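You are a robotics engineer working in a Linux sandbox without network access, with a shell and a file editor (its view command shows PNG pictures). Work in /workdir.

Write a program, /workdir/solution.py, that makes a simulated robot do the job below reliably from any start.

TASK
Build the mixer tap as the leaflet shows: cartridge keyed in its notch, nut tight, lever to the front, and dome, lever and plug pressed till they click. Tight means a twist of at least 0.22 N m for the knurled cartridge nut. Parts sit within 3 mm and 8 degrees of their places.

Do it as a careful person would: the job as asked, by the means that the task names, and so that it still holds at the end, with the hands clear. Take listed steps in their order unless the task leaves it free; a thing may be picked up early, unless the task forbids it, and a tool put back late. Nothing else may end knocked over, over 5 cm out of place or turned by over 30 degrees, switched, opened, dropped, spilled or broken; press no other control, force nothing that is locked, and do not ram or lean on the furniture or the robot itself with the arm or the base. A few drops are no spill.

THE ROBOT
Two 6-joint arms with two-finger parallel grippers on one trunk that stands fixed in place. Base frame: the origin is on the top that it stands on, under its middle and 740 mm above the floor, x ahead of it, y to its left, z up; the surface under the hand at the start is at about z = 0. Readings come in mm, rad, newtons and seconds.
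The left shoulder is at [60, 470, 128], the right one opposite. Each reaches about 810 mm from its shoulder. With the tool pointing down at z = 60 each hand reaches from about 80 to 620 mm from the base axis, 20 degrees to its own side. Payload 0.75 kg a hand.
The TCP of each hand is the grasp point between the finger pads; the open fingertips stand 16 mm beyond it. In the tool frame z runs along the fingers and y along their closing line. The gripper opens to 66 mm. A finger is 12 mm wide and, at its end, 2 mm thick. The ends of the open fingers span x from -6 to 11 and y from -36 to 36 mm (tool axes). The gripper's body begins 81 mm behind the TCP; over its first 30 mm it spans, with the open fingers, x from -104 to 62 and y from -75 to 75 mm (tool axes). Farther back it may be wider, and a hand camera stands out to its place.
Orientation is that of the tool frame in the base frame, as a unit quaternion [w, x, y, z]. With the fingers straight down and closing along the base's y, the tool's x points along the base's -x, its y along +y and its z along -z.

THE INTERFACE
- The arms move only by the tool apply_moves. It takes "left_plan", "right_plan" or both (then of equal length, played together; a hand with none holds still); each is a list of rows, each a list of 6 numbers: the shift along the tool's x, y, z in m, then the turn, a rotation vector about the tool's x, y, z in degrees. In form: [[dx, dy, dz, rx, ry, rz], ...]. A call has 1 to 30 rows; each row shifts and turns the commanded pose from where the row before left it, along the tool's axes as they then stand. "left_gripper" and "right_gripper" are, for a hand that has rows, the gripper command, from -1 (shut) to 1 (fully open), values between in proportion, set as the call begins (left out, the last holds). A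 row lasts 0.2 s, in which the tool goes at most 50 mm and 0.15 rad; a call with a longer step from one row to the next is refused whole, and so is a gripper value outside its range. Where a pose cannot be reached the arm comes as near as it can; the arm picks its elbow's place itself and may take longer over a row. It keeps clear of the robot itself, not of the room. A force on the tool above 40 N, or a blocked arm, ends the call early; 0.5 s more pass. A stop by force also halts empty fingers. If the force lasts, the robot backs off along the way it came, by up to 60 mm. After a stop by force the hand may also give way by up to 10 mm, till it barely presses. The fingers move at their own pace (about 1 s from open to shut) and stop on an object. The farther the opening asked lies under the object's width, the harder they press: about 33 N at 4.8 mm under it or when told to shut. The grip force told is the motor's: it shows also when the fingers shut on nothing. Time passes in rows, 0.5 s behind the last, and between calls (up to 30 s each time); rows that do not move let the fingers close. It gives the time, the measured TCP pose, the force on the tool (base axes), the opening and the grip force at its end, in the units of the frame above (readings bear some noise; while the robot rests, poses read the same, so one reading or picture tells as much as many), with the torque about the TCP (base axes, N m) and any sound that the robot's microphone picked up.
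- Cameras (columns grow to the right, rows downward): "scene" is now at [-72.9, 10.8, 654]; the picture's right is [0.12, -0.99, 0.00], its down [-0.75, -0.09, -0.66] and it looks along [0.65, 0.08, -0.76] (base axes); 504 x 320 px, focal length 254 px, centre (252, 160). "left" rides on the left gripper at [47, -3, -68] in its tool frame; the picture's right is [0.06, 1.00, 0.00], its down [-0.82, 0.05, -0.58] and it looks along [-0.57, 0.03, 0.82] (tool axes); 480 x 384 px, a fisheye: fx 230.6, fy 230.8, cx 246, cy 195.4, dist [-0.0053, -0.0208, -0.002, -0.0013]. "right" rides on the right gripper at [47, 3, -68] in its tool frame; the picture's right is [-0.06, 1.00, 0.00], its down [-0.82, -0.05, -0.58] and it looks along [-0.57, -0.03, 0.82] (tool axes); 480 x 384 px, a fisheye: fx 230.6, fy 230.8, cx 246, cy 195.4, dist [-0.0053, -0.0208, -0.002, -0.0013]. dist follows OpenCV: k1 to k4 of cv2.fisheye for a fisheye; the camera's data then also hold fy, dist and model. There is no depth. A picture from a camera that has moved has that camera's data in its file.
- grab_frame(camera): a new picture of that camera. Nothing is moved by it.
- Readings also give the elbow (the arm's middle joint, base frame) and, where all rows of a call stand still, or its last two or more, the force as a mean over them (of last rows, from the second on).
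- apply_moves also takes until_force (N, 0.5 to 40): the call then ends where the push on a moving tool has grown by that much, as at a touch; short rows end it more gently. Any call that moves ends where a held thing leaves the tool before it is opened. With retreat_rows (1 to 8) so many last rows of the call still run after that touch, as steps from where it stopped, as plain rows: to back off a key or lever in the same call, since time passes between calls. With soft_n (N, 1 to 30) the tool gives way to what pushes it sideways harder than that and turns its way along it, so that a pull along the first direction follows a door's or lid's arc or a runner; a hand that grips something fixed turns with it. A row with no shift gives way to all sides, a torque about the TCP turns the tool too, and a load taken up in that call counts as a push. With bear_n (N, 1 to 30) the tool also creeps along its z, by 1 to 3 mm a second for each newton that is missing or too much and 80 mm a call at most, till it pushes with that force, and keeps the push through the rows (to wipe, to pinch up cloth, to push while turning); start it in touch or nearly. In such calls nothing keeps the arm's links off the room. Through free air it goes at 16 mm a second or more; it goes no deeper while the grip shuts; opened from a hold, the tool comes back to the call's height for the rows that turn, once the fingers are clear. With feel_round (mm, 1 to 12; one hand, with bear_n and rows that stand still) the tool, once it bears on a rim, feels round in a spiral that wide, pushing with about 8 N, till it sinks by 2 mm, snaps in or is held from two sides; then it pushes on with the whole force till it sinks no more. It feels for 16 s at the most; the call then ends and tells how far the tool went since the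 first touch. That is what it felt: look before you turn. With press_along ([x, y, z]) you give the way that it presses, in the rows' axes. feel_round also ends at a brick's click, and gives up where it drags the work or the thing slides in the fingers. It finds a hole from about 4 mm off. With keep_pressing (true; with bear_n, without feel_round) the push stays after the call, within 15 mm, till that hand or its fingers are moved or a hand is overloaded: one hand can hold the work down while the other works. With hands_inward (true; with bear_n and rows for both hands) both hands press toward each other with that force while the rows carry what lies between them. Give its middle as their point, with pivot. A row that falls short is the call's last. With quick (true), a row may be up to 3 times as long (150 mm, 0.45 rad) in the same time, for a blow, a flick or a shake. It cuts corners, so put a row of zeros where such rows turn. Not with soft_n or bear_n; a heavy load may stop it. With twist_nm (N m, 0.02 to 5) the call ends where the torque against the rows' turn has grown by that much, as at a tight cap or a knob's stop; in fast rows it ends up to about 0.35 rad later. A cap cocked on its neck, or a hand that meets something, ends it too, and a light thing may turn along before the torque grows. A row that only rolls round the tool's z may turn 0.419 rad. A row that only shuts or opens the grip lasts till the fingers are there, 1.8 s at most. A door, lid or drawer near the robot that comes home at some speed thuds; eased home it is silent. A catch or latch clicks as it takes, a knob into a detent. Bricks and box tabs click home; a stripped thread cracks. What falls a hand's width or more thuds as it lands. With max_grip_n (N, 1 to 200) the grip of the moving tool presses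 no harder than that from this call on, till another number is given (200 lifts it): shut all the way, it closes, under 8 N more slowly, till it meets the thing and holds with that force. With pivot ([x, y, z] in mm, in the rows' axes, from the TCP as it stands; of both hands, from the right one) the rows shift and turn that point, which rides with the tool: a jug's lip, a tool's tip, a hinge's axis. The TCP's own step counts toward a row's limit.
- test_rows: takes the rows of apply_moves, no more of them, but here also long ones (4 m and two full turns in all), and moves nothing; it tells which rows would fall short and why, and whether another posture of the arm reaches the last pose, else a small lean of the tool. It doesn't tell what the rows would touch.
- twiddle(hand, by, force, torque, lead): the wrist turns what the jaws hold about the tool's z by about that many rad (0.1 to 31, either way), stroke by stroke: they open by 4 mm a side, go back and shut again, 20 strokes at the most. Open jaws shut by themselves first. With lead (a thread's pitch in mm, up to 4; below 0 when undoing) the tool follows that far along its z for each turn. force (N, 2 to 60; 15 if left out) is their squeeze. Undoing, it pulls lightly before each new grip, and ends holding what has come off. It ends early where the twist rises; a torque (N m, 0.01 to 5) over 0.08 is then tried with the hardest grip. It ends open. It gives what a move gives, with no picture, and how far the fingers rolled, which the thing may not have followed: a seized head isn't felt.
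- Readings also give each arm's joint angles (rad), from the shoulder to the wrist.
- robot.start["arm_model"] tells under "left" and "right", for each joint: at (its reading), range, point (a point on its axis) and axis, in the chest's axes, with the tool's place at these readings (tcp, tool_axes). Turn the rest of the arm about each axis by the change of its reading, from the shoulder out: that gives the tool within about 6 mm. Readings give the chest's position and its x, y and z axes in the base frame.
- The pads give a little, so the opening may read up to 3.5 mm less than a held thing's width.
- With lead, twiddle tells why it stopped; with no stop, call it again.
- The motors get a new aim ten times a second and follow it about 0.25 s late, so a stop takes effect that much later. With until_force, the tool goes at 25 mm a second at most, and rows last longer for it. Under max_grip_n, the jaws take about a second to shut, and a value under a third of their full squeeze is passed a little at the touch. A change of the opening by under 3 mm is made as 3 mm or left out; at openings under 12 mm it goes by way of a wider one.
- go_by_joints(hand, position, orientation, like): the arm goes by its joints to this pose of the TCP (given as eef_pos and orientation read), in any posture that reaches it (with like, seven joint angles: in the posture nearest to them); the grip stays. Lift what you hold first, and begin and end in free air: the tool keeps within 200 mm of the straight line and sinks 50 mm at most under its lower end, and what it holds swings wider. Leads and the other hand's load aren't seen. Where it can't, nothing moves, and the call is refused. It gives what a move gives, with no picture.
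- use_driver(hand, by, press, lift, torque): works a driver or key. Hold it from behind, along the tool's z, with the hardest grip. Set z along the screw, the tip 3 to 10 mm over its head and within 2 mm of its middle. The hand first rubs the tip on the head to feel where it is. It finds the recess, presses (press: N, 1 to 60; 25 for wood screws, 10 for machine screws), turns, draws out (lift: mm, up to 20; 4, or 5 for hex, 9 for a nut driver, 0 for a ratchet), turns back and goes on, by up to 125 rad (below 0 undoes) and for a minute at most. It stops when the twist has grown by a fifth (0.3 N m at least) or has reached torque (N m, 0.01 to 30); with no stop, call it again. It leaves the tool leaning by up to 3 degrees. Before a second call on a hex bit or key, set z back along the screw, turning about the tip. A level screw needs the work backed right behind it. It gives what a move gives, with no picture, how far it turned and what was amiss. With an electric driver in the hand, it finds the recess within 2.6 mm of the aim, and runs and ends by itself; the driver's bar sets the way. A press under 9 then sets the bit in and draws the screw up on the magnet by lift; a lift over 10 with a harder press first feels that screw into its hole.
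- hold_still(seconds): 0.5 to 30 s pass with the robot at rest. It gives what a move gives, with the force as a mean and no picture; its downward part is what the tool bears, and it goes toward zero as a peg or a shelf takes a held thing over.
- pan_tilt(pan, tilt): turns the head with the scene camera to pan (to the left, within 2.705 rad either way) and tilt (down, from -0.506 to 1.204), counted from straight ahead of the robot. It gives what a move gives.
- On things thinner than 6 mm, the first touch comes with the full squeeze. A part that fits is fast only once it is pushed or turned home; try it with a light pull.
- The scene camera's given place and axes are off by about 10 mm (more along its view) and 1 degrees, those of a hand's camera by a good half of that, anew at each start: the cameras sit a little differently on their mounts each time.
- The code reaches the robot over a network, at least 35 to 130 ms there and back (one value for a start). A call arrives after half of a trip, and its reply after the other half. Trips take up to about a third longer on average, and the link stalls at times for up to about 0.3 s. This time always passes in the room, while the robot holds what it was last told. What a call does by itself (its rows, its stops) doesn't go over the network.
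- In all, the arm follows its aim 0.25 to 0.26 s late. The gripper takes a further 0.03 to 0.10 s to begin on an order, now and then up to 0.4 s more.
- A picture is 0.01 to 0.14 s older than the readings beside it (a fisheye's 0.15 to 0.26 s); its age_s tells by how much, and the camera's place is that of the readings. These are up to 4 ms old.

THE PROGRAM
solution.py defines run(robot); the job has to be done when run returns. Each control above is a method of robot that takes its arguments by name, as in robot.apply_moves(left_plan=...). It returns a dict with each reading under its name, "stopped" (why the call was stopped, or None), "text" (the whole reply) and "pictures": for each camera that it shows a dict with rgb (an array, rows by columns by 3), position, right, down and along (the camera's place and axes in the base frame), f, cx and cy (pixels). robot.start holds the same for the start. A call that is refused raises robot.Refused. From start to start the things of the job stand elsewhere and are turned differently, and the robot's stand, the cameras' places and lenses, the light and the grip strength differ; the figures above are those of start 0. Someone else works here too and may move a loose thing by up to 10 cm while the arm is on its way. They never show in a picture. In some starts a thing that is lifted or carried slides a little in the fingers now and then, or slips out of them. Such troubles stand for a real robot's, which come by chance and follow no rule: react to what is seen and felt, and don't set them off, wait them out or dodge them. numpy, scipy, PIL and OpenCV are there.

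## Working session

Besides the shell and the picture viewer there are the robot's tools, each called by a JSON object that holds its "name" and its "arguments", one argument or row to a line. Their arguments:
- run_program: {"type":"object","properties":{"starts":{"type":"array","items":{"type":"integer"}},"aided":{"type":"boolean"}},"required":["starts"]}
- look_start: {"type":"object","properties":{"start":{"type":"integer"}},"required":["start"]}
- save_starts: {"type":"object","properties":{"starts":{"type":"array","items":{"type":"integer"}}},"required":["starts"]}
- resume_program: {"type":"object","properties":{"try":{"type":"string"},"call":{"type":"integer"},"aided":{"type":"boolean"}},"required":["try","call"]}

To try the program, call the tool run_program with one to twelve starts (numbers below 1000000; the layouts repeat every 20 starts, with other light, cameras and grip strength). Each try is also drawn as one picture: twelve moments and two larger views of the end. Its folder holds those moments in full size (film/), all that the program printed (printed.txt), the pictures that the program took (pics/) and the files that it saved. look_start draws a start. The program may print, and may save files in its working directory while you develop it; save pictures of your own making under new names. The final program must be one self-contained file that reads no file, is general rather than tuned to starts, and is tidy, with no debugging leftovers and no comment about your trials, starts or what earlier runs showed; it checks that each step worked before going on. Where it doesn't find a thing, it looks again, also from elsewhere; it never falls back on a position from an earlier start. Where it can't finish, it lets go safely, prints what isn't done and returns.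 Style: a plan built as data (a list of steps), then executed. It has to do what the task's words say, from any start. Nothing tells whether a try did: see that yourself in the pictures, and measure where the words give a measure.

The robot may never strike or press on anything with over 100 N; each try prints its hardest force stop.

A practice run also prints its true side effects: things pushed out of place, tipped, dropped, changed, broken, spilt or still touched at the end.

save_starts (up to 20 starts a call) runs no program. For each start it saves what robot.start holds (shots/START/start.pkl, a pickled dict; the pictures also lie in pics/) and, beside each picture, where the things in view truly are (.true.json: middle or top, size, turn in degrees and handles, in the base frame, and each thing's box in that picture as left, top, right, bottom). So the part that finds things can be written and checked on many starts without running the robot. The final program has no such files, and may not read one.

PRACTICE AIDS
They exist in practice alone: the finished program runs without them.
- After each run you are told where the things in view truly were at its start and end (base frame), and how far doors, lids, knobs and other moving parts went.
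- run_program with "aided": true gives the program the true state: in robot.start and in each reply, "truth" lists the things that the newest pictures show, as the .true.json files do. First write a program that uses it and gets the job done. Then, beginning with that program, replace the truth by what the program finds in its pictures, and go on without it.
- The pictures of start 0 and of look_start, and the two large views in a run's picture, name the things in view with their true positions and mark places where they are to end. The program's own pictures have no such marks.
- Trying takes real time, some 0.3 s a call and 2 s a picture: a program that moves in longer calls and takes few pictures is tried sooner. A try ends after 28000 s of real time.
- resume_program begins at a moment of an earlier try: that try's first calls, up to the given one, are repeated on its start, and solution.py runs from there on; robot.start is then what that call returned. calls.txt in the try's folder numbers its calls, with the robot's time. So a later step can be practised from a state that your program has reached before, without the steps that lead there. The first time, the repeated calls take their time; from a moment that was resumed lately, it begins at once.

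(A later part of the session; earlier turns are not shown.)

```bash
cd /workdir; wc -l src/*.py; cat dev/build.sh; cat solution.py; cat src/a_geom.py src/b_view.py
```

```text
  102 src/a_geom.py
  184 src/b_view.py
  317 src/c_arm.py
   47 src/d_parts.py
  244 src/e_kinds.py
  237 src/f_job.py
  419 src/g_build.py
 1550 total
#!/bin/bash
cd /workdir
(echo "from harness import Spy, save"; cat src/[a-z]_*.py) > dev/core.py
python -m pyflakes dev/core.py 2>/dev/null; python -c "import sys;sys.path.insert(0,'dev');import core"
import sys; sys.path.insert(0,'/workdir/dev')
from core import run
from collections import namedtuple
from itertools import product

import cv2
import numpy as np

UP = np.array([0.0, 0.0, 1.0])


class Trouble(Exception):
    """A step did not work out as planned."""


# ------------------------------------------------------------------ geometry
# Poses are 4 x 4 matrices in mm. Unless said otherwise they are given in the board
# frame: origin on the table under the tap body, x to the back, y to the left, z up.

def unit(v):
    return v / (np.linalg.norm(v, axis=-1, keepdims=True) + 1e-12)


def wrap(degrees):
    return (degrees + 180) % 360 - 180


def rotation(degrees):
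    return cv2.Rodrigues(np.radians(np.asarray(degrees, float)))[0]


def rotation_vector(R):
    skew = np.array([R[2, 1] - R[1, 2], R[0, 2] - R[2, 0], R[1, 0] - R[0, 1]]) / 2
    sine, cosine = np.linalg.norm(skew), (np.trace(R) - 1) / 2
    if cosine < -0.99:
        return np.degrees(cv2.Rodrigues(np.ascontiguousarray(R))[0].ravel())
    return unit(skew) * np.degrees(np.arctan2(sine, cosine))


def pose(place=(0, 0, 0), turn=(0, 0, 0)):
    T = np.eye(4)
    T[:3, :3] = turn if np.ndim(turn) == 2 else rotation(turn)
    T[:3, 3] = place
    return T


def upright(x, y, z, yaw=0.0):
    return pose((x, y, z), (0, 0, yaw))


def hand_pose(place, yaw, lean):
    """Fingers down and leaning towards yaw, the way that the hand's camera looks."""
    return pose(place, rotation((0, 0, yaw)) @ rotation((0, -lean, 0)) @ np.diag([-1.0, 1, -1]))


def inverse(T):
    return pose(-T[:3, :3].T @ T[:3, 3], T[:3, :3].T)


def carry(T, points):
    """Points moved by a pose, or by each of an array of poses."""
    shift = T[:3, 3] if T.ndim == 2 else T[:, None, :3, 3]
    return np.asarray(points, float) @ np.swapaxes(T[..., :3, :3], -1, -2) + shift


def nudged(T, step):
    """T shifted by step[:3] (mm) and turned about its own origin by step[3:] (degrees)."""
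    return pose(T[:3, 3] + step[:3], rotation(step[3:]) @ T[:3, :3])


def raised(T, height):
    return pose(T[:3, 3] + UP * height, T[:3, :3])


def difference(A, B):
    """The step that nudges B into A."""
    return np.r_[A[:3, 3] - B[:3, 3], rotation_vector(A[:3, :3] @ B[:3, :3].T)]


def yaw_of(T):
    return np.degrees(np.arctan2(T[1, 0], T[0, 0]))


def tilt_of(T):
    return np.degrees(np.arccos(np.clip(T[2, 2], -1, 1)))


def heading(degrees):
    a = np.radians(degrees)
    return np.stack([np.cos(a), np.sin(a), 0 * a], -1)


def grid(*axes):
    return np.stack(np.meshgrid(*axes, indexing="ij"), -1).reshape(-1, len(axes))


def span(half, step):
    return np.arange(-(half // step), half // step + 1) * step


def slopes(function, size):
    """Value and Jacobian at zero of a function of a vector."""
    value = function(np.zeros(size))
    return value, np.stack([function(1e-3 * e) - value for e in np.eye(size)], -1) / 1e-3


# ------------------------------------------------------------------ outlines
# An outline is an array of edge samples. Each row holds a point, the edge's direction,
# the direction across the edge, and how the colour changes in that direction.

LIGHTER = np.full(3, 0.58)
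WARMER = np.array([1.06, 0.0, -1.06])
REDDER = np.array([1.2, -1.2, 0.0])
BESIDE_WHITE = np.array([0.2, -0.4, -1.0])
PLAINER = np.array([-0.4, 0.3, 1.1])
DARKER, COOLER, CHANGED = -LIGHTER, -WARMER, np.zeros(3)


def line(a, b, across, change, count):
    a, b = np.array(a, float), np.array(b, float)
    points = a + (b - a) * ((np.arange(count) + 0.5) / count)[:, None]
    return np.hstack([points, np.tile(np.r_[unit(b - a), across, change], (count, 1))])


def circle(radius, z, change, count, start=0.0, end=360.0):
    out = heading(start + (end - start) * (np.arange(count) + 0.5) / count)
    return np.hstack([radius * out + z * UP, np.cross(UP, out), out, np.tile(change, (count, 1))])


def sides(radius, low, high, change, count, eye):
    """The two edges of an upright cylinder as seen from eye."""
    towards = np.degrees(np.arctan2(eye[1], eye[0]))
    half = np.degrees(np.arccos(min(radius / (np.hypot(*eye[:2]) + 1e-9), 1)))
    return np.vstack([line(radius * out + low * UP, radius * out + high * UP, out, change, count)
                      for out in heading(np.array([towards - half, towards + half]))])


def placed(T, outline):
    """An outline moved by a pose, or by each of an array of poses."""
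    points, turn = carry(T, outline[:, :3]), np.swapaxes(T[..., :3, :3], -1, -2)
    return np.concatenate([points, outline[:, 3:6] @ turn, outline[:, 6:9] @ turn, outline[:, 9:] + 0 * points], -1)


def drum(radius, low, high):
    """Corner points of a cylinder."""
    rim = radius * heading(np.arange(0.0, 360, 15))
    return np.vstack([rim + low * UP, rim + high * UP])


# ------------------------------------------------------------------ pictures

def pick(image, pixels):
    """Image values at an array of pixel places; zero outside the image."""
    flat = pixels.reshape(-1, 2).astype(np.float32)
    count = len(flat)
    flat = np.vstack([flat, np.zeros((1024 - count % 1024, 2), np.float32)]).reshape(-1, 1024, 2)
    values = cv2.remap(image, flat, None, cv2.INTER_LINEAR)
    return values.reshape(-1, *image.shape[2:])[:count].reshape(pixels.shape[:-1] + image.shape[2:])


def response(step, change):
    """How strongly colour steps go the way that an outline expects."""
    return np.where(np.any(change, -1), (step * change).sum(-1), 0.6 * np.linalg.norm(step, axis=-1))


class View:
    """A picture, its lens, the camera's pose and the pixels that nothing hides."""

    def __init__(self, picture):
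        self.rgb = cv2.GaussianBlur(np.asarray(picture["rgb"], np.float32), (0, 0), 0.6)
        self.focal = np.array([picture["f"], picture.get("fy", picture["f"])])
        self.centre = np.array([picture["cx"], picture["cy"]]) - 0.5
        self.fisheye = picture.get("dist")
        axes = np.array([picture["right"], picture["down"], picture["along"]]).T
        left, _, right = np.linalg.svd(axes)
        self.camera = pose(picture["position"], left @ right)
        self.blurred, self.white, self.registered = {}, self.rgb.mean((0, 1)) + 4, False
        rows, columns = np.indices(self.rgb.shape[:2])
        self.clear = np.zeros(rows.shape, np.float32)
        self.clear[3:-3, 3:-3] = 1
        if self.fisheye is not None:
            self.clear[np.hypot(columns - self.centre[0], rows - self.centre[1]) > self.focal[0]] = 0

    def pixels(self, points):
        """Pixel places of points that are given in the camera's frame."""
        off_axis = np.hypot(points[..., 0], points[..., 1]) + 1e-9
        angle = np.minimum(np.arctan2(off_axis, points[..., 2]), 1.5)
        if self.fisheye is None:
            radius = np.tan(angle)
        else:
            radius = angle * np.polyval([*self.fisheye[::-1], 1], angle * angle)
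        return points[..., :2] * (radius / off_axis)[..., None] * self.focal + self.centre

    def seen(self, points):
        return self.pixels(carry(inverse(self.camera), points))

    def without(self, solids):
        """The mask of clear pixels, less those that the given convex solids cover."""
        clear = self.clear.copy()
        for corners in solids:
            ahead = carry(inverse(self.camera), corners)
            ahead = ahead[ahead[:, 2] > 0]
            if len(ahead) > 2:
                cv2.fillConvexPoly(clear, cv2.convexHull(self.pixels(ahead).round().astype(np.int32)), 0)
        return clear

    def balance(self, points, clear):
        """Take the usual colour at these points as the measure of all colours."""
        places = self.seen(points)
        places = places[pick(clear, places) > 0.99]
        if len(places):
            self.white = np.median(pick(self.rgb, places), 0) + 4

    def tinted(self, points, tint, clear):
        """Which points show a colour within the bounds tint, and which are in sight."""
        places = self.seen(points)
        colours = np.log((pick(self.rgb, places) + 4) / self.white) @ [[1 / 3, 1, -0.5], [1 / 3, 0, 1], [1 / 3, -1, -0.5]]
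        in_sight = pick(clear, places) > 0.99
        return ((colours > np.min(tint, 1)) & (colours < np.max(tint, 1))).all(-1) & in_sight, in_sight

    def project(self, outline):
        """Pixel places and outward normals of an outline given in the camera's frame."""
        points = outline[..., :3]
        places = self.pixels(points)
        along = unit(self.pixels(points + 0.1 * outline[..., 3:6]) - places)
        normals = np.stack([along[..., 1], -along[..., 0]], -1)
        across = self.pixels(points + 0.1 * outline[..., 6:9]) - places
        return places, normals * np.sign((normals * across).sum(-1, keepdims=True))

    def match(self, outline, reach, clear):
        """For each sample: the best edge within reach pixels, its normal, whether there is
        one, and whether the sample is in sight."""
        places, normals = self.project(outline)
        offsets = span(reach + 2.5, 0.5)
        colours = pick(self.rgb, places[:, None] + offsets[:, None] * normals[:, None])
        steps, offsets = colours[:, 4:] - colours[:, :-4], offsets[2:-2]
        strength = response(steps, outline[:, None, 9:])
        peaks = (strength >= np.roll(strength, 1, 1)) & (strength > np.roll(strength, -1, 1))
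        peaks &= (np.abs(offsets) <= reach + 0.5) & (strength > 9)
        best = (peaks * np.minimum(strength, 70) * np.exp(-(offsets / reach) ** 2)).argmax(1)
        # Colour is blurrier than brightness, so the whole step tells the edge's exact place.
        size = np.linalg.norm(steps, axis=-1)
        near = np.abs(offsets - offsets[best][:, None]) <= 1
        top, rows = np.clip((size * near).argmax(1), 1, len(offsets) - 2), np.arange(len(best))
        before, at, after = size[rows, top - 1], size[rows, top], size[rows, top + 1]
        fine = np.clip((before - after) / np.minimum(before - 2 * at + after, -1e-6), -1, 1) / 4
        edges = places + (offsets[top] + fine)[:, None] * normals
        in_sight = pick(clear, places) > 0.99
        return edges, normals, peaks.any(1) & in_sight & (pick(clear, edges) > 0.99), in_sight

    def rate(self, outlines, blur, clear):
        """Edge support, from 0 to 1, for each of many outlines given in the camera's frame."""
        places, normals = self.project(outlines)
        if blur not in self.blurred:
            self.blurred[blur] = cv2.GaussianBlur(self.rgb, (0, 0), blur)
        soft = self.blurred[blur]
        steps = pick(soft, places + blur * normals) - pick(soft, places - blur * normals)
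        weights = pick(clear, places)
        support = np.clip(response(steps, outlines[..., 9:]) / 25, -0.3, 1)
        return (support * weights).sum(-1) / (weights.sum(-1) + 0.2 * weights.shape[-1] + 1)


Fit = namedtuple("Fit", "values spread hits share")


def fit_edges(sights, spread, reaches, start=None, noise=1.0):
    """Find the parameters that lay outlines on the edges in pictures.

    A sight is a view, its mask of clear pixels, and a function from the parameters to an
    outline in its camera's frame. The parameters lie around zero with covariance spread."""
    prior = np.linalg.inv(spread)
    values = np.zeros(len(spread)) if start is None else np.array(start, float)
    for reach in reaches:
        matches = [view.match(outline_at(values), reach, clear) for view, clear, outline_at in sights]
        edges, normals, found, in_sight = map(np.concatenate, zip(*matches))

        def misses(step):
            places = [view.pixels(outline_at(values + step)[:, :3]) for view, _, outline_at in sights]
            return ((np.vstack(places) - edges) * normals).sum(1)

        miss, slope = slopes(misses, len(values))
        for _ in range(4):
            weights = found / (1 + (3 * miss / reach) ** 2) / (noise * max(1, reach / 3)) ** 2
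            information = slope.T @ (slope * weights[:, None]) + prior
            step = -np.linalg.solve(information, slope.T @ (weights * miss) + prior @ values)
            values, miss = values + step, miss + slope @ step
    hits = (found * np.exp(-miss ** 2)).sum()
    return Fit(values, np.linalg.inv(information), hits, hits / max(in_sight.sum(), 1))
```

```bash
cd /workdir; cat src/c_arm.py src/d_parts.py
```

```text
# ------------------------------------------------------------------ the arms

JOINTS = [0, 1, 3, 4, 5, 6]
OPEN = 66.0
LEAST_ELBOW = 0.62
# How far (rad) a joint trails its command: by friction, and for each metre of the hand's
# lever about it by friction under load and by sag.
FRICTION = np.array([2.4, 6.3, 5.8, 2.8, 3.8, 2.8]) / 1000
LOAD_FRICTION = np.array([0.0, 26, 0, 0, 0, 0]) / 1000
SAG = np.array([0.0, 44, 21, 42, 25, 0]) / 1000
MOST_DRIFT = np.array([5.0, 5, 9, 1.5, 1.5, 1.5])
STIFFNESS = np.array([150.0, 190, 370, 55, 140, 20])  # N m per rad
# Outline of a finger as its camera sees it, in the tool frame with the hand shut.
FINGER = np.array([[-20.0, 5.2, -36.1], [-1.3, -0.1, 14.9], [8.55, 0.35, 16.1], [15.5, 18.05, -21.1]])
FINGER_ROOT = np.array([[25.0, 20, -30], [30, 45, -35], [30, 120, -40], [20, 120, -100],
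                        [-45, 60, -110], [-38, 9, -85]])
# Scatter of the errors of an arm: joint zeros, its stand, the camera's mount, and the rest.
ARM_ERRORS = np.r_[1.5, 1.5, 1.5, 3, 3, 3, 15, 15, 2, [0.8] * 3, [0.3] * 3, [0.35] * 3, [0.12] * 3]


def finger_points(points, width):
    return [(points + [0, width / 2, 0]) * [1, side, 1] for side in (1, -1)]


def finger_outline(width):
    """The edges of both fingers in the tool frame."""
    edges = []
    for corners in finger_points(FINGER, width):
        for a, b, count in zip(corners, corners[1:], (24, 5, 20)):
            across = np.cross(b - a, [47, 0, -68] - a) * -np.sign(corners[0, 1])
            edges.append(line(a, b, unit(across), LIGHTER, count))
    return np.vstack(edges)


class Arm:
    """One arm: kinematics, calibration against the board, and friction-aware moves."""

    def __init__(self, robot, side):
        self.robot, self.side = robot, side
        model, chest = robot.start["arm_model"][side], np.array(robot.start["chest position"])
        self.rest = np.array(model["at"])[JOINTS]
        self.limits = np.array(model["range"])[JOINTS] + [0.08, -0.08]
        self.limits[2, 0] = LEAST_ELBOW
        self.pivots = np.array(model["point"])[JOINTS] + chest
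        self.axes = unit(np.array(model["axis"])[JOINTS])
        left, _, right = np.linalg.svd(np.array(model["tool_axes"]).T)
        self.tool_at_rest = pose(model["tcp"] + chest, left @ right)
        self.from_base = np.eye(4)
        self.errors, self.spread = np.zeros(len(ARM_ERRORS)), np.diag(ARM_ERRORS ** 2)
        self.snaps, self.load = 0, None
        self.read(robot.start)
        self.mount = inverse(self.chain(self.joints)[0]) @ View(robot.start["pictures"][side]).camera
        self.command, self.anchored = self.joints.copy(), False
        self.drift, self.drive, self.last_look = np.zeros(6), np.zeros(6), None

    # -- kinematics

    def chain(self, joints):
        """The tool's pose in the base frame by the motors, and its Jacobian (mm, degrees)."""
        T, pivots, axes = np.eye(4), [], []
        for pivot, axis, angle in zip(self.pivots, self.axes, joints - self.rest):
            pivots.append(carry(T, pivot))
            axes.append(T[:3, :3] @ axis)
            turn = rotation(axis * np.degrees(angle))
            T = T @ pose(pivot - turn @ pivot, turn)
        T, axes = T @ self.tool_at_rest, np.array(axes)
        return T, np.vstack([np.cross(axes, T[:3, 3] - pivots).T, np.degrees(axes).T])

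    def tool(self, joints=None, errors=None):
        """Where the tool truly is."""
        joints = self.joints if joints is None else joints
        errors = self.errors if errors is None else errors
        T = self.from_base @ self.chain(joints + np.radians(errors[:6]))[0]
        return nudged(T, errors[15:] + np.r_[errors[6:9], 0, 0, 0])

    def camera(self, errors=None):
        errors = self.errors if errors is None else errors
        return self.tool(errors=errors) @ nudged(self.mount, errors[9:15])

    def solve(self, target, roll=None):
        """Joint readings that bring the tool to target, or None. The elbow is up; the
        wrist's roll is the one nearest to roll."""
        shifted = nudged(target, -self.errors[15:] - np.r_[self.errors[6:9], 0, 0, 0])
        goal = inverse(self.from_base) @ shifted
        shoulder, elbow, wrist = self.pivots[[1, 2, 4]]
        centre = carry(goal, carry(inverse(self.tool_at_rest), wrist))
        upper, fore, distance = np.linalg.norm([elbow - shoulder, wrist - elbow, centre - shoulder], axis=1)
        if not abs(upper - fore) + 50 < distance < upper + fore - 2:
            return None

        def angle(axis, a, b):
            a, b = a - axis * (a @ axis), b - axis * (b @ axis)
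            return np.arctan2(np.cross(a, b) @ axis, a @ b)

        def turn(joint, by):
            return rotation(self.axes[joint] * np.degrees(by))

        bend = np.arccos((distance ** 2 - upper ** 2 - fore ** 2) / (2 * upper * fore))
        step = np.zeros(6)
        step[0] = angle(self.axes[0], wrist - shoulder, centre - shoulder)
        step[2] = bend - angle(self.axes[2], elbow - shoulder, wrist - elbow)
        folded = elbow - shoulder + turn(2, step[2]) @ (wrist - elbow)
        step[1] = angle(self.axes[1], folded, turn(0, -step[0]) @ (centre - shoulder))
        rest = (turn(0, step[0]) @ turn(1, step[1]) @ turn(2, step[2])).T @ goal[:3, :3] \
            @ self.tool_at_rest[:3, :3].T
        pointing = rest @ self.axes[5]
        step[3] = angle(self.axes[3], self.axes[5], pointing)
        step[4] = angle(self.axes[4], self.axes[5], turn(3, -step[3]) @ pointing)
        step[5] = angle(self.axes[5], self.axes[4], turn(4, -step[4]) @ turn(3, -step[3]) @ rest @ self.axes[4])
        joints = self.rest + step
        T, slope = self.chain(joints)
        joints += np.linalg.solve(slope, difference(goal, T)) - np.radians(self.errors[:6])
        joints[5] = np.radians(wrap(np.degrees(joints[5] - (roll or 0)))) + (roll or 0)
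        inside = (joints > self.limits[:, 0]) & (joints < self.limits[:, 1])
        return joints if inside.all() and abs(joints[3]) < 1.5 and joints[4] > 0.3 else None

    # -- readings

    def read(self, reply):
        """Take in a reply. The tool's place is read more finely than the joints are."""
        joints = np.array(reply[self.side + "_joint angles"])[JOINTS]
        T, slope = self.chain(joints)
        slope, miss = slope[:3], reply[self.side + "_eef_pos"] - T[:3, 3]
        self.joints = joints + np.linalg.solve(slope.T @ slope + 200 ** 2 * np.eye(6), slope.T @ miss)
        self.width = reply[self.side + "_width"]
        force = reply.get(self.side + "_mean force", reply[self.side + "_ft_force"])
        self.force = self.from_base[:3, :3] @ force
        self.listen(reply)
        self.reply = reply

    def listen(self, reply):
        self.snaps += any(line.startswith("heard") and "snap" in line for line in reply["text"].splitlines())

    # -- moving

    def play(self, commands, rests=0, **options):
        """Send the motors through a list of joint commands. Tells whether all were played."""
        rows, ends = [], []
        for goal in commands:
            start = ends[-1] if ends else self.command
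            step = difference(self.chain(goal)[0], self.chain(start)[0])
            count = int(max(np.linalg.norm(step[:3]) / 32, np.linalg.norm(step[3:]) / 7,
                            np.abs(goal - start).max() / 0.125)) + 1
            for joints in np.linspace(start, goal, count + 1)[1:]:
                before = self.chain(ends[-1] if ends else self.command)[0]
                row = inverse(before) @ self.chain(joints)[0]
                rows.append([*(row[:3, 3] / 1000), *rotation_vector(row[:3, :3])])
                ends.append(joints)
        rows += [[0.0] * 6] * rests
        ends += [ends[-1] if ends else self.command] * rests
        for first in range(0, len(rows), 30):
            batch = [[float(v) for v in row] for row in rows[first:first + 30]]
            self.read(self.robot.apply_moves(**{self.side + "_plan": batch}, **options))
            if self.reply["stopped"] or "measured one" in self.reply["text"]:
                self.command, self.anchored = self.joints.copy(), False
                return False
            self.command = ends[first + len(batch) - 1]
        return True

    def command_for(self, joints, motion):
        """The command under which the arm, moving that way, comes to rest at joints."""
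        slope = self.chain(joints)[1]
        lever = slope[2] / 1000
        self.drive = np.clip(motion / 0.0012 + 0.7 * self.drive * (LOAD_FRICTION > 0), -1, 1)
        friction = self.drive * (FRICTION + LOAD_FRICTION * np.abs(lever))
        return joints + friction + SAG * lever + np.linalg.solve(slope, self.drift)

    def spare_shoulder(self, joints):
        """The shoulder is imprecise when it reverses: let the others make up for a small step."""
        step = joints[1] - self.joints[1]
        if abs(step) > 0.006 or step * self.drive[1] > 0:
            return joints
        slope = self.chain(joints)[1] * np.array([[1, 1, 1, 0.5, 0.5, 0.5]]).T
        others = np.linalg.lstsq(np.delete(slope, 1, 1), slope[:, 1] * step, rcond=None)[0]
        return joints + np.insert(others, 1, -step)

    def follow(self, path, free=True, **options):
        """Move through a list of joint readings. In free air, what is missed at the end
        corrects the next commands."""
        if len(path) == 1:
            path = [self.spare_shoulder(path[0])]
        goal, commands = self.chain(path[-1])[0], []
        self.drift *= 0.4 + 0.6 * np.exp(-np.linalg.norm(goal[:3, 3] - self.chain(self.joints)[0][:3, 3]) / 60)
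        for before, joints in zip([self.joints, *path], path):
            motion = joints - before
            if np.abs(motion).max() > (0.15 if commands else 0.03):
                commands.append(self.command_for(before + 0.2 * motion, motion))
            commands.append(self.command_for(joints, motion))
        if not self.play(commands, rests=1, **options):
            return False
        if free:
            miss = difference(goal, self.chain(self.joints)[0])
            self.drift = np.clip(self.drift + 0.7 * miss, -MOST_DRIFT, MOST_DRIFT)
        return True

    def line_to(self, target):
        """Joint readings along the straight way to target."""
        start, path = self.tool(), [self.joints]
        step = difference(target, start)
        count = int(max(np.linalg.norm(step[:3]) / 20, np.linalg.norm(step[3:]) / 6)) + 1
        for k in range(count):
            joints = self.solve(nudged(start, step * (k + 1) / count), path[-1][5])
            if joints is not None:
                path.append(joints)
        if joints is None:
            raise Trouble("a pose is out of reach")
        return path[1:]

    def go(self, target, within=None, **options):
        """Move straight to target; with within, correct till the tool is that near (mm)."""
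        for _ in range(5):
            if not self.follow(self.line_to(target), **options):
                return False
            miss = difference(target, self.tool())
            if within is None or np.linalg.norm(miss * [1, 1, 0.7, 0.7, 0.7, 0.3]) < within:
                break
        return True

    def push(self, target, force, point):
        """Head for target while pushing straight down through point with force (N)."""
        joints = self.line_to(target)[-1]
        T, slope = self.chain(joints)
        lever = self.from_base[:3, :3].T @ (point - target[:3, 3])
        sinking = -(slope[2] + np.cross(np.radians(slope[3:]).T, lever)[:, 2]) / 1000
        goal = self.command_for(joints, joints - self.joints) + force * sinking / STIFFNESS
        return self.play(np.linspace(self.command, goal, 3)[1:], rests=2)

    def anchor(self):
        """Rows are steps from the commanded pose, which a stop leaves unknown: set it anew."""
        self.drift, self.drive, self.anchored = np.zeros(6), np.zeros(6), True
        self.command = self.command_for(self.joints, np.zeros(6))
        T = self.chain(self.command)[0]
        turn = np.radians(rotation_vector(T[:3, :3]))
        half = np.linalg.norm(turn) / 2
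        self.read(self.robot.go_by_joints(
            hand=self.side, position=T[:3, 3].tolist(), like=list(self.reply[self.side + "_joint angles"]),
            orientation=np.r_[np.cos(half), np.sin(half) * unit(turn)].tolist()))

    def set_grip(self, width, **options):
        self.play([], rests=1, **{self.side + "_gripper": float(np.clip(2 * width / OPEN - 1, -1, 1))}, **options)

    # -- seeing

    def snap(self):
        """A picture from the hand's camera with the fingers masked out."""
        reply = self.robot.grab_frame(camera=self.side)
        self.listen(reply)
        view = View(reply["pictures"][self.side])
        view.camera = self.camera()
        to_camera = inverse(nudged(self.mount, self.errors[9:15]))
        for corners in finger_points(np.vstack([FINGER, FINGER_ROOT]), self.width):
            border = np.linspace(corners, np.roll(corners, -1, 0), 12, axis=1).reshape(-1, 3)
            border = [view.pixels(carry(to_camera, border)).round().astype(np.int32)]
            cv2.fillPoly(view.clear, border, 0)
            cv2.polylines(view.clear, border, True, 0, 5)
        return view

    def find_mount(self, pictures):
        """Find the camera's true place on the hand from (picture, opening) pairs."""
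        spread, total = np.diag([5.0, 5, 5, 0.5, 0.5, 0.5]) ** 2, np.zeros(6)
        for number, (picture, width) in enumerate(pictures):
            view, fingers = View(picture), finger_outline(width)

            def outline_at(step):
                return placed(inverse(nudged(self.mount, total + step)), fingers)

            start = np.zeros(6)
            if number == 0:
                shifts = grid(*[span(16, 1.6)] * 3)
                points = outline_at(start)[:, :3] - (shifts @ self.mount[:3, :3])[:, None]
                places, normals = view.pixels(points), view.project(outline_at(start))[1]
                dark = cv2.GaussianBlur((view.rgb.mean(2) < 75).astype(np.float32), (0, 0), 2)
                contrast = pick(dark, places - 3 * normals) - pick(dark, places + 3 * normals)
                start[:3] = shifts[contrast.mean(1).argmax()]
            fit = fit_edges([(view, view.clear, outline_at)], spread, (6, 4, 3, 2, 2), start, noise=0.4)
            if fit.share < 0.5:
                raise Trouble(f"the {self.side} camera does not see its fingers")
            total, spread = total + fit.values, fit.spread
        self.mount = nudged(self.mount, total)

    def register(self, view, outline, solids):
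        """Fit the camera's pose to an outline of known things and learn the arm's errors."""
        here = self.tool()
        if self.last_look is not None:
            keep = np.exp(-np.linalg.norm(difference(here, self.last_look) * [1, 1, 1, 3, 3, 2]) / 150)
            fade = np.r_[np.ones(15), np.full(6, keep)]
            self.errors = self.errors * fade
            self.spread = self.spread * np.outer(fade, fade) + np.diag((1 - fade ** 2 * 0.97 ** (fade < 1)) * ARM_ERRORS ** 2)
        expected = view.camera = self.camera()
        _, slope = slopes(lambda step: difference(self.camera(self.errors + step), expected), len(self.errors))
        spread = slope @ self.spread @ slope.T

        def outline_at(step):
            return placed(inverse(nudged(expected, step)), outline)

        start = np.zeros(6)
        if self.last_look is None:
            turns = np.pad(grid(*[span(10, 1.7)] * 3), ((0, 0), (3, 0)))
            support = view.rate(np.array([outline_at(turn)[::2] for turn in turns]), 4, view.clear)
            fits = [fit_edges([(view, view.clear, outline_at)], spread, (16, 12, 8, 6, 4, 3, 2), turns[k])
                    for k in np.argsort(-support)[:12]]
            start = max(fits, key=lambda fit: fit.hits).values
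            view.camera = nudged(expected, start)
        doubt = np.sqrt(np.trace(spread[:3, :3]) + 12 * np.trace(spread[3:, 3:]))
        reaches = (8, 6, 4, 3, 2, 2) if doubt > 3 else (4, 3, 2, 2)
        fit = fit_edges([(view, view.without(solids), outline_at)], spread, reaches, start, noise=1.5)
        if fit.share < 0.35 or fit.hits < (60 if self.last_look is None else 12):
            view.camera = expected
            return False
        gain = self.spread @ slope.T @ np.linalg.inv(spread)
        self.errors = self.errors + gain @ fit.values
        self.spread = self.spread - gain @ (spread - fit.spread) @ gain.T
        self.last_look, view.camera = here, self.camera()
        view.fit_info = fit  #dev
        return True


# ------------------------------------------------------------------ the board and the parts

BOARD_TOP, PLATE_TOP, BODY_TOP, BODY_RADIUS = 12.0, 24.0, 124.0, 21.0


def board_outline(eye):
    """Edges of the board, the body's base plate and its white stripe, as seen from eye."""
    edges = []
    for x, way in ((-74.1, -1), (184.0, 1)):
        z = 0 if way * (eye[0] - x) > 0 else BOARD_TOP
        edges.append(line([x, -286, z], [x, 286, z], [way, 0, 0], COOLER, 70))
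    for way in (1, -1):
        z = 0 if way * eye[1] > 290 else BOARD_TOP
        edges.append(line([-72, way * 289.2, z], [182, way * 289.2, z], [0, way, 0], COOLER, 30))
        z = BOARD_TOP if way * eye[1] > 65 else PLATE_TOP
        edges.append(line([-22, way * 64.2, z], [22, way * 64.2, z], [0, way, 0], WARMER, 12))
        edges.append(line([-53.5, way * 50.2, PLATE_TOP], [-49, way * 50.2, PLATE_TOP], [0, way, 0], DARKER, 3))
    z = BOARD_TOP if eye[0] > 55 else PLATE_TOP
    edges.append(line([54.7, -33, z], [54.7, 33, z], [1, 0, 0], WARMER, 16))
    edges.append(line([-48.45, -48, PLATE_TOP], [-48.45, 48, PLATE_TOP], [1, 0, 0], DARKER, 24))
    if eye[0] < -55:
        edges.append(line([-54.2, -48, PLATE_TOP], [-54.2, 48, PLATE_TOP], [-1, 0, 0], DARKER, 24))
    return np.vstack(edges)


def find_board(view):
    """The board frame's pose in the base frame, from the scene camera, or None."""
    to_camera = inverse(view.camera)
    outline = board_outline(np.array([-300.0, 0, 600]))
    best = []
    for yaw in span(30, 3):
        turned = placed(to_camera @ upright(0, 0, 0, yaw), outline[::3])
        shifts = grid(np.arange(130.0, 480, 10), span(250, 10), [0])
        support = view.rate(turned + np.pad(shifts @ to_camera[:3, :3].T, ((0, 0), (0, 9)))[:, None], 2, view.clear)
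        best.append((support.max(), upright(*shifts[support.argmax()], yaw)))
    fits = []
    for _, guess in sorted(best, key=lambda entry: -entry[0])[:3]:
        fit = fit_edges([(view, view.clear, lambda step: placed(to_camera @ nudged(guess, step), outline))],
                        np.diag([20.0, 20, 15, 1, 1, 5]) ** 2, (6, 4, 3, 2))
        fits.append((fit.share, nudged(guess, fit.values)))
    share, board = max(fits, key=lambda entry: entry[0])
    if share < 0.45:
        return None
    eye = view.camera[:3, 3]
    return upright(*(eye + (board[:3, 3] - eye) * eye[2] / (eye[2] - board[2, 3])), yaw_of(board))
```

```bash
cd /workdir; cat src/e_kinds.py
```

```text
# A part's frame has its origin under the middle of its hub, z up, and x towards its key,
# tube or handle. A bar runs between two (x, z) points; width and height are halves.
Bar = namedtuple("Bar", "start end width height square")


class Shape:
    """A part's form: a profile of (radius, height) corners, listed anticlockwise and turned
    about z, and bars in the plane y = 0. change tells how colour changes at its contour;
    the profile's sides whose numbers are in tinted have the colour tint."""

    def __init__(self, profile, change, tint, tinted, bars=()):
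        self.profile, self.change, self.tint, self.bars = np.array(profile, float), change, tint, bars
        self.radius, self.height = self.profile.max(0)
        self.filled = np.zeros((440, 200), np.uint8)
        cv2.fillPoly(self.filled, [np.round(4 * self.profile + [0, 20]).astype(np.int32)], 1)
        self.filled = cv2.erode(self.filled, np.ones((3, 3)))
        following = np.roll(self.profile, -1, 0)
        normals = unit((following - self.profile) @ [[0, -1], [1, 0]])
        self.rims, self.faces, self.walls = [], [], []
        for side, (corner, end) in enumerate(zip(self.profile, following)):
            before, after = normals[side - 1], normals[side]
            around = heading(np.arange(0.0, 360, 10 if corner[0] > 15 else 15))
            if corner[0] > 0 and before @ after < 0.97:
                self.rims += [[r * out + z * UP for r, z in (corner, before, after)] for out in around]
            if side in tinted:
                self.faces += [[r * out + z * UP for r, z in ((corner + end) / 2, after)] for out in around[::2]]
            if after[0] > 0.99 and end[1] - corner[1] > 4:
                self.walls.append(((corner[0] + end[0]) / 2, corner[1] + 1, end[1] - 1))
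        self.rims, self.faces = np.array(self.rims), np.array(self.faces)
        self.hulls = [drum(self.radius, 0, self.height)]
        for bar in bars:
            a, b, axes = self.bar_frame(bar)
            section = heading(np.arange(0.0, 360, 45))[:, :2] @ axes * 1.1
            ends = np.linspace(a, b, int(abs(b[0] - a[0]) / 16) + 2)
            self.hulls += [np.vstack([first + section, second + section]) for first, second in zip(ends, ends[1:])]

    @staticmethod
    def bar_frame(bar):
        a, b = (np.array([x, 0.0, z]) for x, z in (bar.start, bar.end))
        return a, b, np.array([[0, bar.width, 0], bar.height * unit(np.cross(b - a, [0, 1, 0]))])

    def bar_gap(self, points):
        """How far points stay from the bars."""
        gap = np.inf
        for bar in self.bars:
            a, b, _ = self.bar_frame(bar)
            along = np.clip((points - a) @ (b - a) / ((b - a) @ (b - a)), 0, 1)
            gap = min(gap, np.linalg.norm(points - a - np.outer(along, b - a), axis=1).min() - bar.width)
        return gap

    def in_sight(self, points, eye, bars=True):
        """Which points the part does not hide from eye."""
        rays = points[:, None] + unit(eye - points)[:, None] * np.r_[1.5:30:1.5, 30:170:4][:, None]
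        rows = np.clip(4 * rays[..., 2] + 20.5, 0, 439).astype(int)
        inside = self.filled[rows, np.minimum(4 * np.hypot(rays[..., 0], rays[..., 1]) + 0.5, 199).astype(int)] > 0
        for bar in self.bars if bars else ():
            a, b, axes = self.bar_frame(bar)
            local = (rays - a) @ np.linalg.inv(np.vstack([b - a, axes]))
            inside |= (np.abs(local[..., 0] - 0.5) < 0.5) & ((local[..., 1:] ** 2).sum(-1) < 0.85)
        return ~inside.any(1)

    def outline(self, eye, bars=True):
        points, before, after = self.rims.transpose(1, 0, 2)
        facing = np.array([(normal * unit(eye - points)).sum(1) > 0.05 for normal in (before, after)])
        outer = (facing[0] != facing[1]) & (((before + after) * points)[:, :2].sum(1) > 0)
        edges = [np.hstack([points, unit(np.cross(UP, points)), unit(before + after),
                            np.outer(outer, self.change)])[facing.any(0)]]
        edges += [sides(radius, low, high, self.change, int(high - low) // 5 + 1, eye) for radius, low, high in self.walls]
        for bar in self.bars if bars else ():
            a, b, axes = self.bar_frame(bar)
            across = unit(np.cross(b - a, eye - a))
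            reach = (np.sign if bar.square else unit)(axes @ across) @ axes
            edges += [line(a + way * reach, b + way * reach, way * across, CHANGED, int(np.linalg.norm(b - a) / 6) + 3)
                      for way in (1, -1)]
        edges = np.vstack(edges)
        return edges[self.in_sight(edges[:, :3], eye, bars)]

    def surface(self, eye):
        """Points on the tinted faces that eye sees well."""
        points, normals = self.faces.transpose(1, 0, 2)
        return points[((normals * unit(eye - points)).sum(1) > 0.3) & self.in_sight(points, eye)]


# Bounds of brightness, redness and greenness, as logarithms against the board's wood.
BLACK = [(-4, -0.25), (-0.7, 0.05), (-0.15, 0.15)]
WHITE = [(-0.15, 2), (-0.6, -0.08), (-0.1, 0.1)]
CHROME = [(-0.9, 2), (-0.6, -0.1), (-0.1, 0.1)]
BLUE = [(-3, 1), (-4, -0.45), (-0.5, 0.7)]
BRASS = [(-2, 1), (-0.1, 4), (0.06, 1.5)]
RED = [(-2, 1), (0.1, 4), (-1.5, -0.12)]
SHAPES = {
    "body": Shape([(0, 0), (21, 0), (20.8, 99.8), (17.9, 99.6), (17.9, 68), (0, 68)], CHANGED, BRASS, (1,)),
    "black ring": Shape([(22.25, 0), (28.5, 0), (28.5, 12), (22.25, 12)], LIGHTER, BLACK, (0, 1, 2)),
    "white ring": Shape([(21.9, 0), (28.4, 0), (28.4, 6), (21.9, 6)], BESIDE_WHITE, WHITE, (0, 2)),
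    "spout": Shape([(21.9, 0), (28.6, 0), (28.6, 50), (21.9, 50)], CHANGED, CHROME, (0, 2),
                   [Bar((30, 24.1), (146, 68.5), 10.2, 10.2, False), Bar((158.4, 53), (158.4, 85), 11.7, 11.7, False)]),
    "cartridge": Shape([(0, 0.3), (17, 0.3), (17, 40), (12, 40), (12, 55), (4.9, 55), (4.9, 69), (0, 69)],
                       CHANGED, BLUE, (1, 2), [Bar((18.7, 17), (18.7, 38.5), 3.3, 2.1, True)]),
    "nut": Shape([(21.5, 0), (24.45, 0), (24.7, 18.9), (12.5, 19.2), (12.5, 16), (21.5, 16)], COOLER, BRASS, (1, 2, 4)),
    "dome": Shape([(26, 0), (28.8, 0), (29.05, 36), (26, 42), (13.3, 46.1), (13.3, 40), (26, 38)], CHANGED, CHROME, (3,)),
    "lever": Shape([(6, 0), (20.3, 0), (20.7, 24.8), (7.3, 26), (7.3, 17), (0, 17), (0, 14), (6, 14)],
                   CHANGED, CHROME, (0, 2), [Bar((22, 18.7), (94, 35.3), 7.6, 3, True)]),
    "plug": Shape([(0, 0), (5.8, 0), (6.2, 6.7), (8.85, 6.7), (8.85, 12.5), (7, 14.6), (0, 14.6)],
                  -REDDER, RED, (0, 1, 3, 5)),
}


class Part:
    """A part of the tap and what is known of its pose."""

    def __init__(self, name, where, fitted=False):
        self.name, self.shape, self.pose, self.fitted = name, SHAPES[name], where, fitted
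        self.in_hand = None

    def hulls(self, where=None):
        return [carry(self.pose if where is None else where, hull) for hull in self.shape.hulls]

    def solids(self):
        """Upright cylinders (x, y, radius, bottom, top) that hold the part."""
        middles = [(hull.min(0) + hull.max(0))[:2] / 2 for hull in self.hulls()]
        return np.array([[*middle, np.linalg.norm(hull[:, :2] - middle, axis=1).max(), hull[:, 2].min(), hull[:, 2].max()]
                         for middle, hull in zip(middles, self.hulls())])


# ------------------------------------------------------------------ finding parts

# A sight is a view, the mask of its pixels to use, and the parts that may stand in the way.
Sight = namedtuple("Sight", "view clear hiders")
Find = namedtuple("Find", "merit pose share hits")


def eye_for(view, T):
    return carry(inverse(T), view.camera[:3, 3])


def unhidden(sight, T, samples):
    """The samples, given in the frame T, that no other part hides."""
    for part in sight.hiders:
        points = carry(inverse(part.pose) @ T, samples[:, :3])
        samples = samples[part.shape.in_sight(points, eye_for(sight.view, part.pose))]
    return samples


def refit(sights, shape, guess, spread, reaches=(4, 3, 2, 2)):
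    """Fit a part's outline to pictures. Gives its pose and the fit."""
    def prepared(sight):
        outline = unhidden(sight, guess, shape.outline(eye_for(sight.view, guess)))
        to_camera = inverse(sight.view.camera)
        return sight.view, sight.clear, lambda step: placed(to_camera @ nudged(guess, step), outline)

    fit = fit_edges([prepared(sight) for sight in sights], spread, reaches)
    return nudged(guess, fit.values), fit


def tint_share(sights, shape, poses):
    """For each of some neighbouring poses: the share of the part's faces that has its colour."""
    middle, right, seen = poses[len(poses) // 2], np.zeros(len(poses)), 1.0
    for sight in sights:
        faces = unhidden(sight, middle, shape.surface(eye_for(sight.view, middle)))
        tinted, in_sight = sight.view.tinted(carry(poses, faces), shape.tint, sight.clear)
        right, seen = right + tinted.sum(1), seen + in_sight.sum(1) + 0.1 * len(faces)
    return right / seen


def support(sights, shape, poses, blur=2, bars=True):
    """For each of some neighbouring poses: how well the pictures' edges bear it out."""
    middle, total = poses[len(poses) // 2], 0
    for sight in sights:
        outline = unhidden(sight, middle, shape.outline(eye_for(sight.view, middle), bars))
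        total += sight.view.rate(placed(inverse(sight.view.camera) @ poses, outline[::len(outline) // 70 + 1]),
                                 blur, sight.clear)
    return total / len(sights)


def shifted(T, shifts):
    return T + np.pad(shifts[:, :, None], ((0, 0), (0, 1), (3, 0)))


def best_sights(sights, place, count):
    """The nearest sights that show the space around a place."""
    around = place + drum(25, 0, 25)[::3]
    worth = [pick(clear, view.seen(around)).mean() ** 2 / np.linalg.norm(view.camera[:3, 3] - place)
             for view, clear, _ in sights]
    return [sights[k] for k in np.argsort(worth)[::-1][:count] if worth[k] > 0.0008]


def judge(sights, shape, guess, spread, reaches=(4, 3, 2)):
    """Fit a part from a guess, and rate the outcome by the edges that it explains."""
    where, fit = refit(sights, shape, guess, spread, reaches)
    where, fit = refit(sights, shape, where, spread, (3, 2))
    return Find(fit.hits / (fit.hits / max(fit.share, 0.01) + 3), where, fit.share, fit.hits)


def track(sights, shape, guess, others, spread):
    """Find a part at its expected pose, or at one of some other poses close by."""
    best = judge(sights, shape, guess, spread, (7, 5, 3, 2))
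    merits = support(sights, shape, others, 3)
    for _ in range(3):
        other = others[merits.argmax()]
        merits[np.abs(carry(others - other, shape.hulls[0][::6])).max((1, 2)) < 3] = -1
        find = judge(sights, shape, other, spread, (6, 4, 3, 2))
        best = find if find.merit > 1.08 * best.merit else best
    return best


def find_front(sights, shape, guess):
    """The guess, turned to where the pictures show the part's tube, handle or white key."""
    turns = np.array([upright(0, 0, 0, yaw) for yaw in range(0, 360, 3)])
    if shape.tint is not BLUE:
        merits = [support(sights, shape, guess @ group) for group in np.split(turns, 24)]
        return guess @ turns[np.concatenate(merits).argmax()]
    guess, _ = refit(sights, shape, guess, np.diag([3.0, 3, 3, 2, 2, 0.1]) ** 2)
    keys, contrast = carry(turns, grid([18.5, 20], [-2, 0, 2], [24, 31, 38])), 0
    for view, clear, _ in sights:
        places = view.seen(carry(guess, keys))
        in_sight = shape.in_sight(keys.reshape(-1, 3), eye_for(view, guess), bars=False).reshape(len(turns), -1)
        white = (pick(view.rgb, places) / view.white * [1.25, 1.15, 1]).min(-1)
        beside = np.maximum(np.roll(white, 7, 0), np.roll(white, -7, 0))
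        contrast += (np.clip(white - beside, -0.1, 0.4) * in_sight * pick(clear, places)).sum(1)
    return guess @ turns[np.argmax(sum(np.roll(contrast, by) for by in (-1, 0, 1)))]


def search(sights, shape, tiles, count=5):
    """Upright parts of this shape in 64 mm tiles, the likeliest first."""
    guesses = []
    for tile in tiles:
        near = best_sights(sights, tile, 3)
        poses = shifted(pose(tile), grid(span(32, 4), span(32, 4), [0]))
        tints = tint_share(near, shape, poses)
        if tints.max() > 0.25:
            poses, tints = poses[tints > 0.25], tints[tints > 0.25]
            merits = support(near, shape, poses, bars=False) * (0.5 + tints)
            guesses.append((merits.max(), poses[merits.argmax()]))
    finds = []
    for _, guess in sorted(guesses, key=lambda entry: -entry[0]):
        near = best_sights(sights, guess[:3, 3], 5) if len(finds) < count else []
        if near and all(np.linalg.norm(find.pose[:3, 3] - guess[:3, 3]) > 7 for find in finds):
            if shape.bars:
                guess = find_front(near, shape, guess)
            find = judge(near, shape, guess, np.diag([3.0, 3, 3, 2, 2, 4]) ** 2)
            finds.append(find._replace(merit=find.merit * min(1, 0.5 + tint_share(near, shape, find.pose[None])[0])))
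    return sorted(finds, key=lambda find: -find.merit)
```

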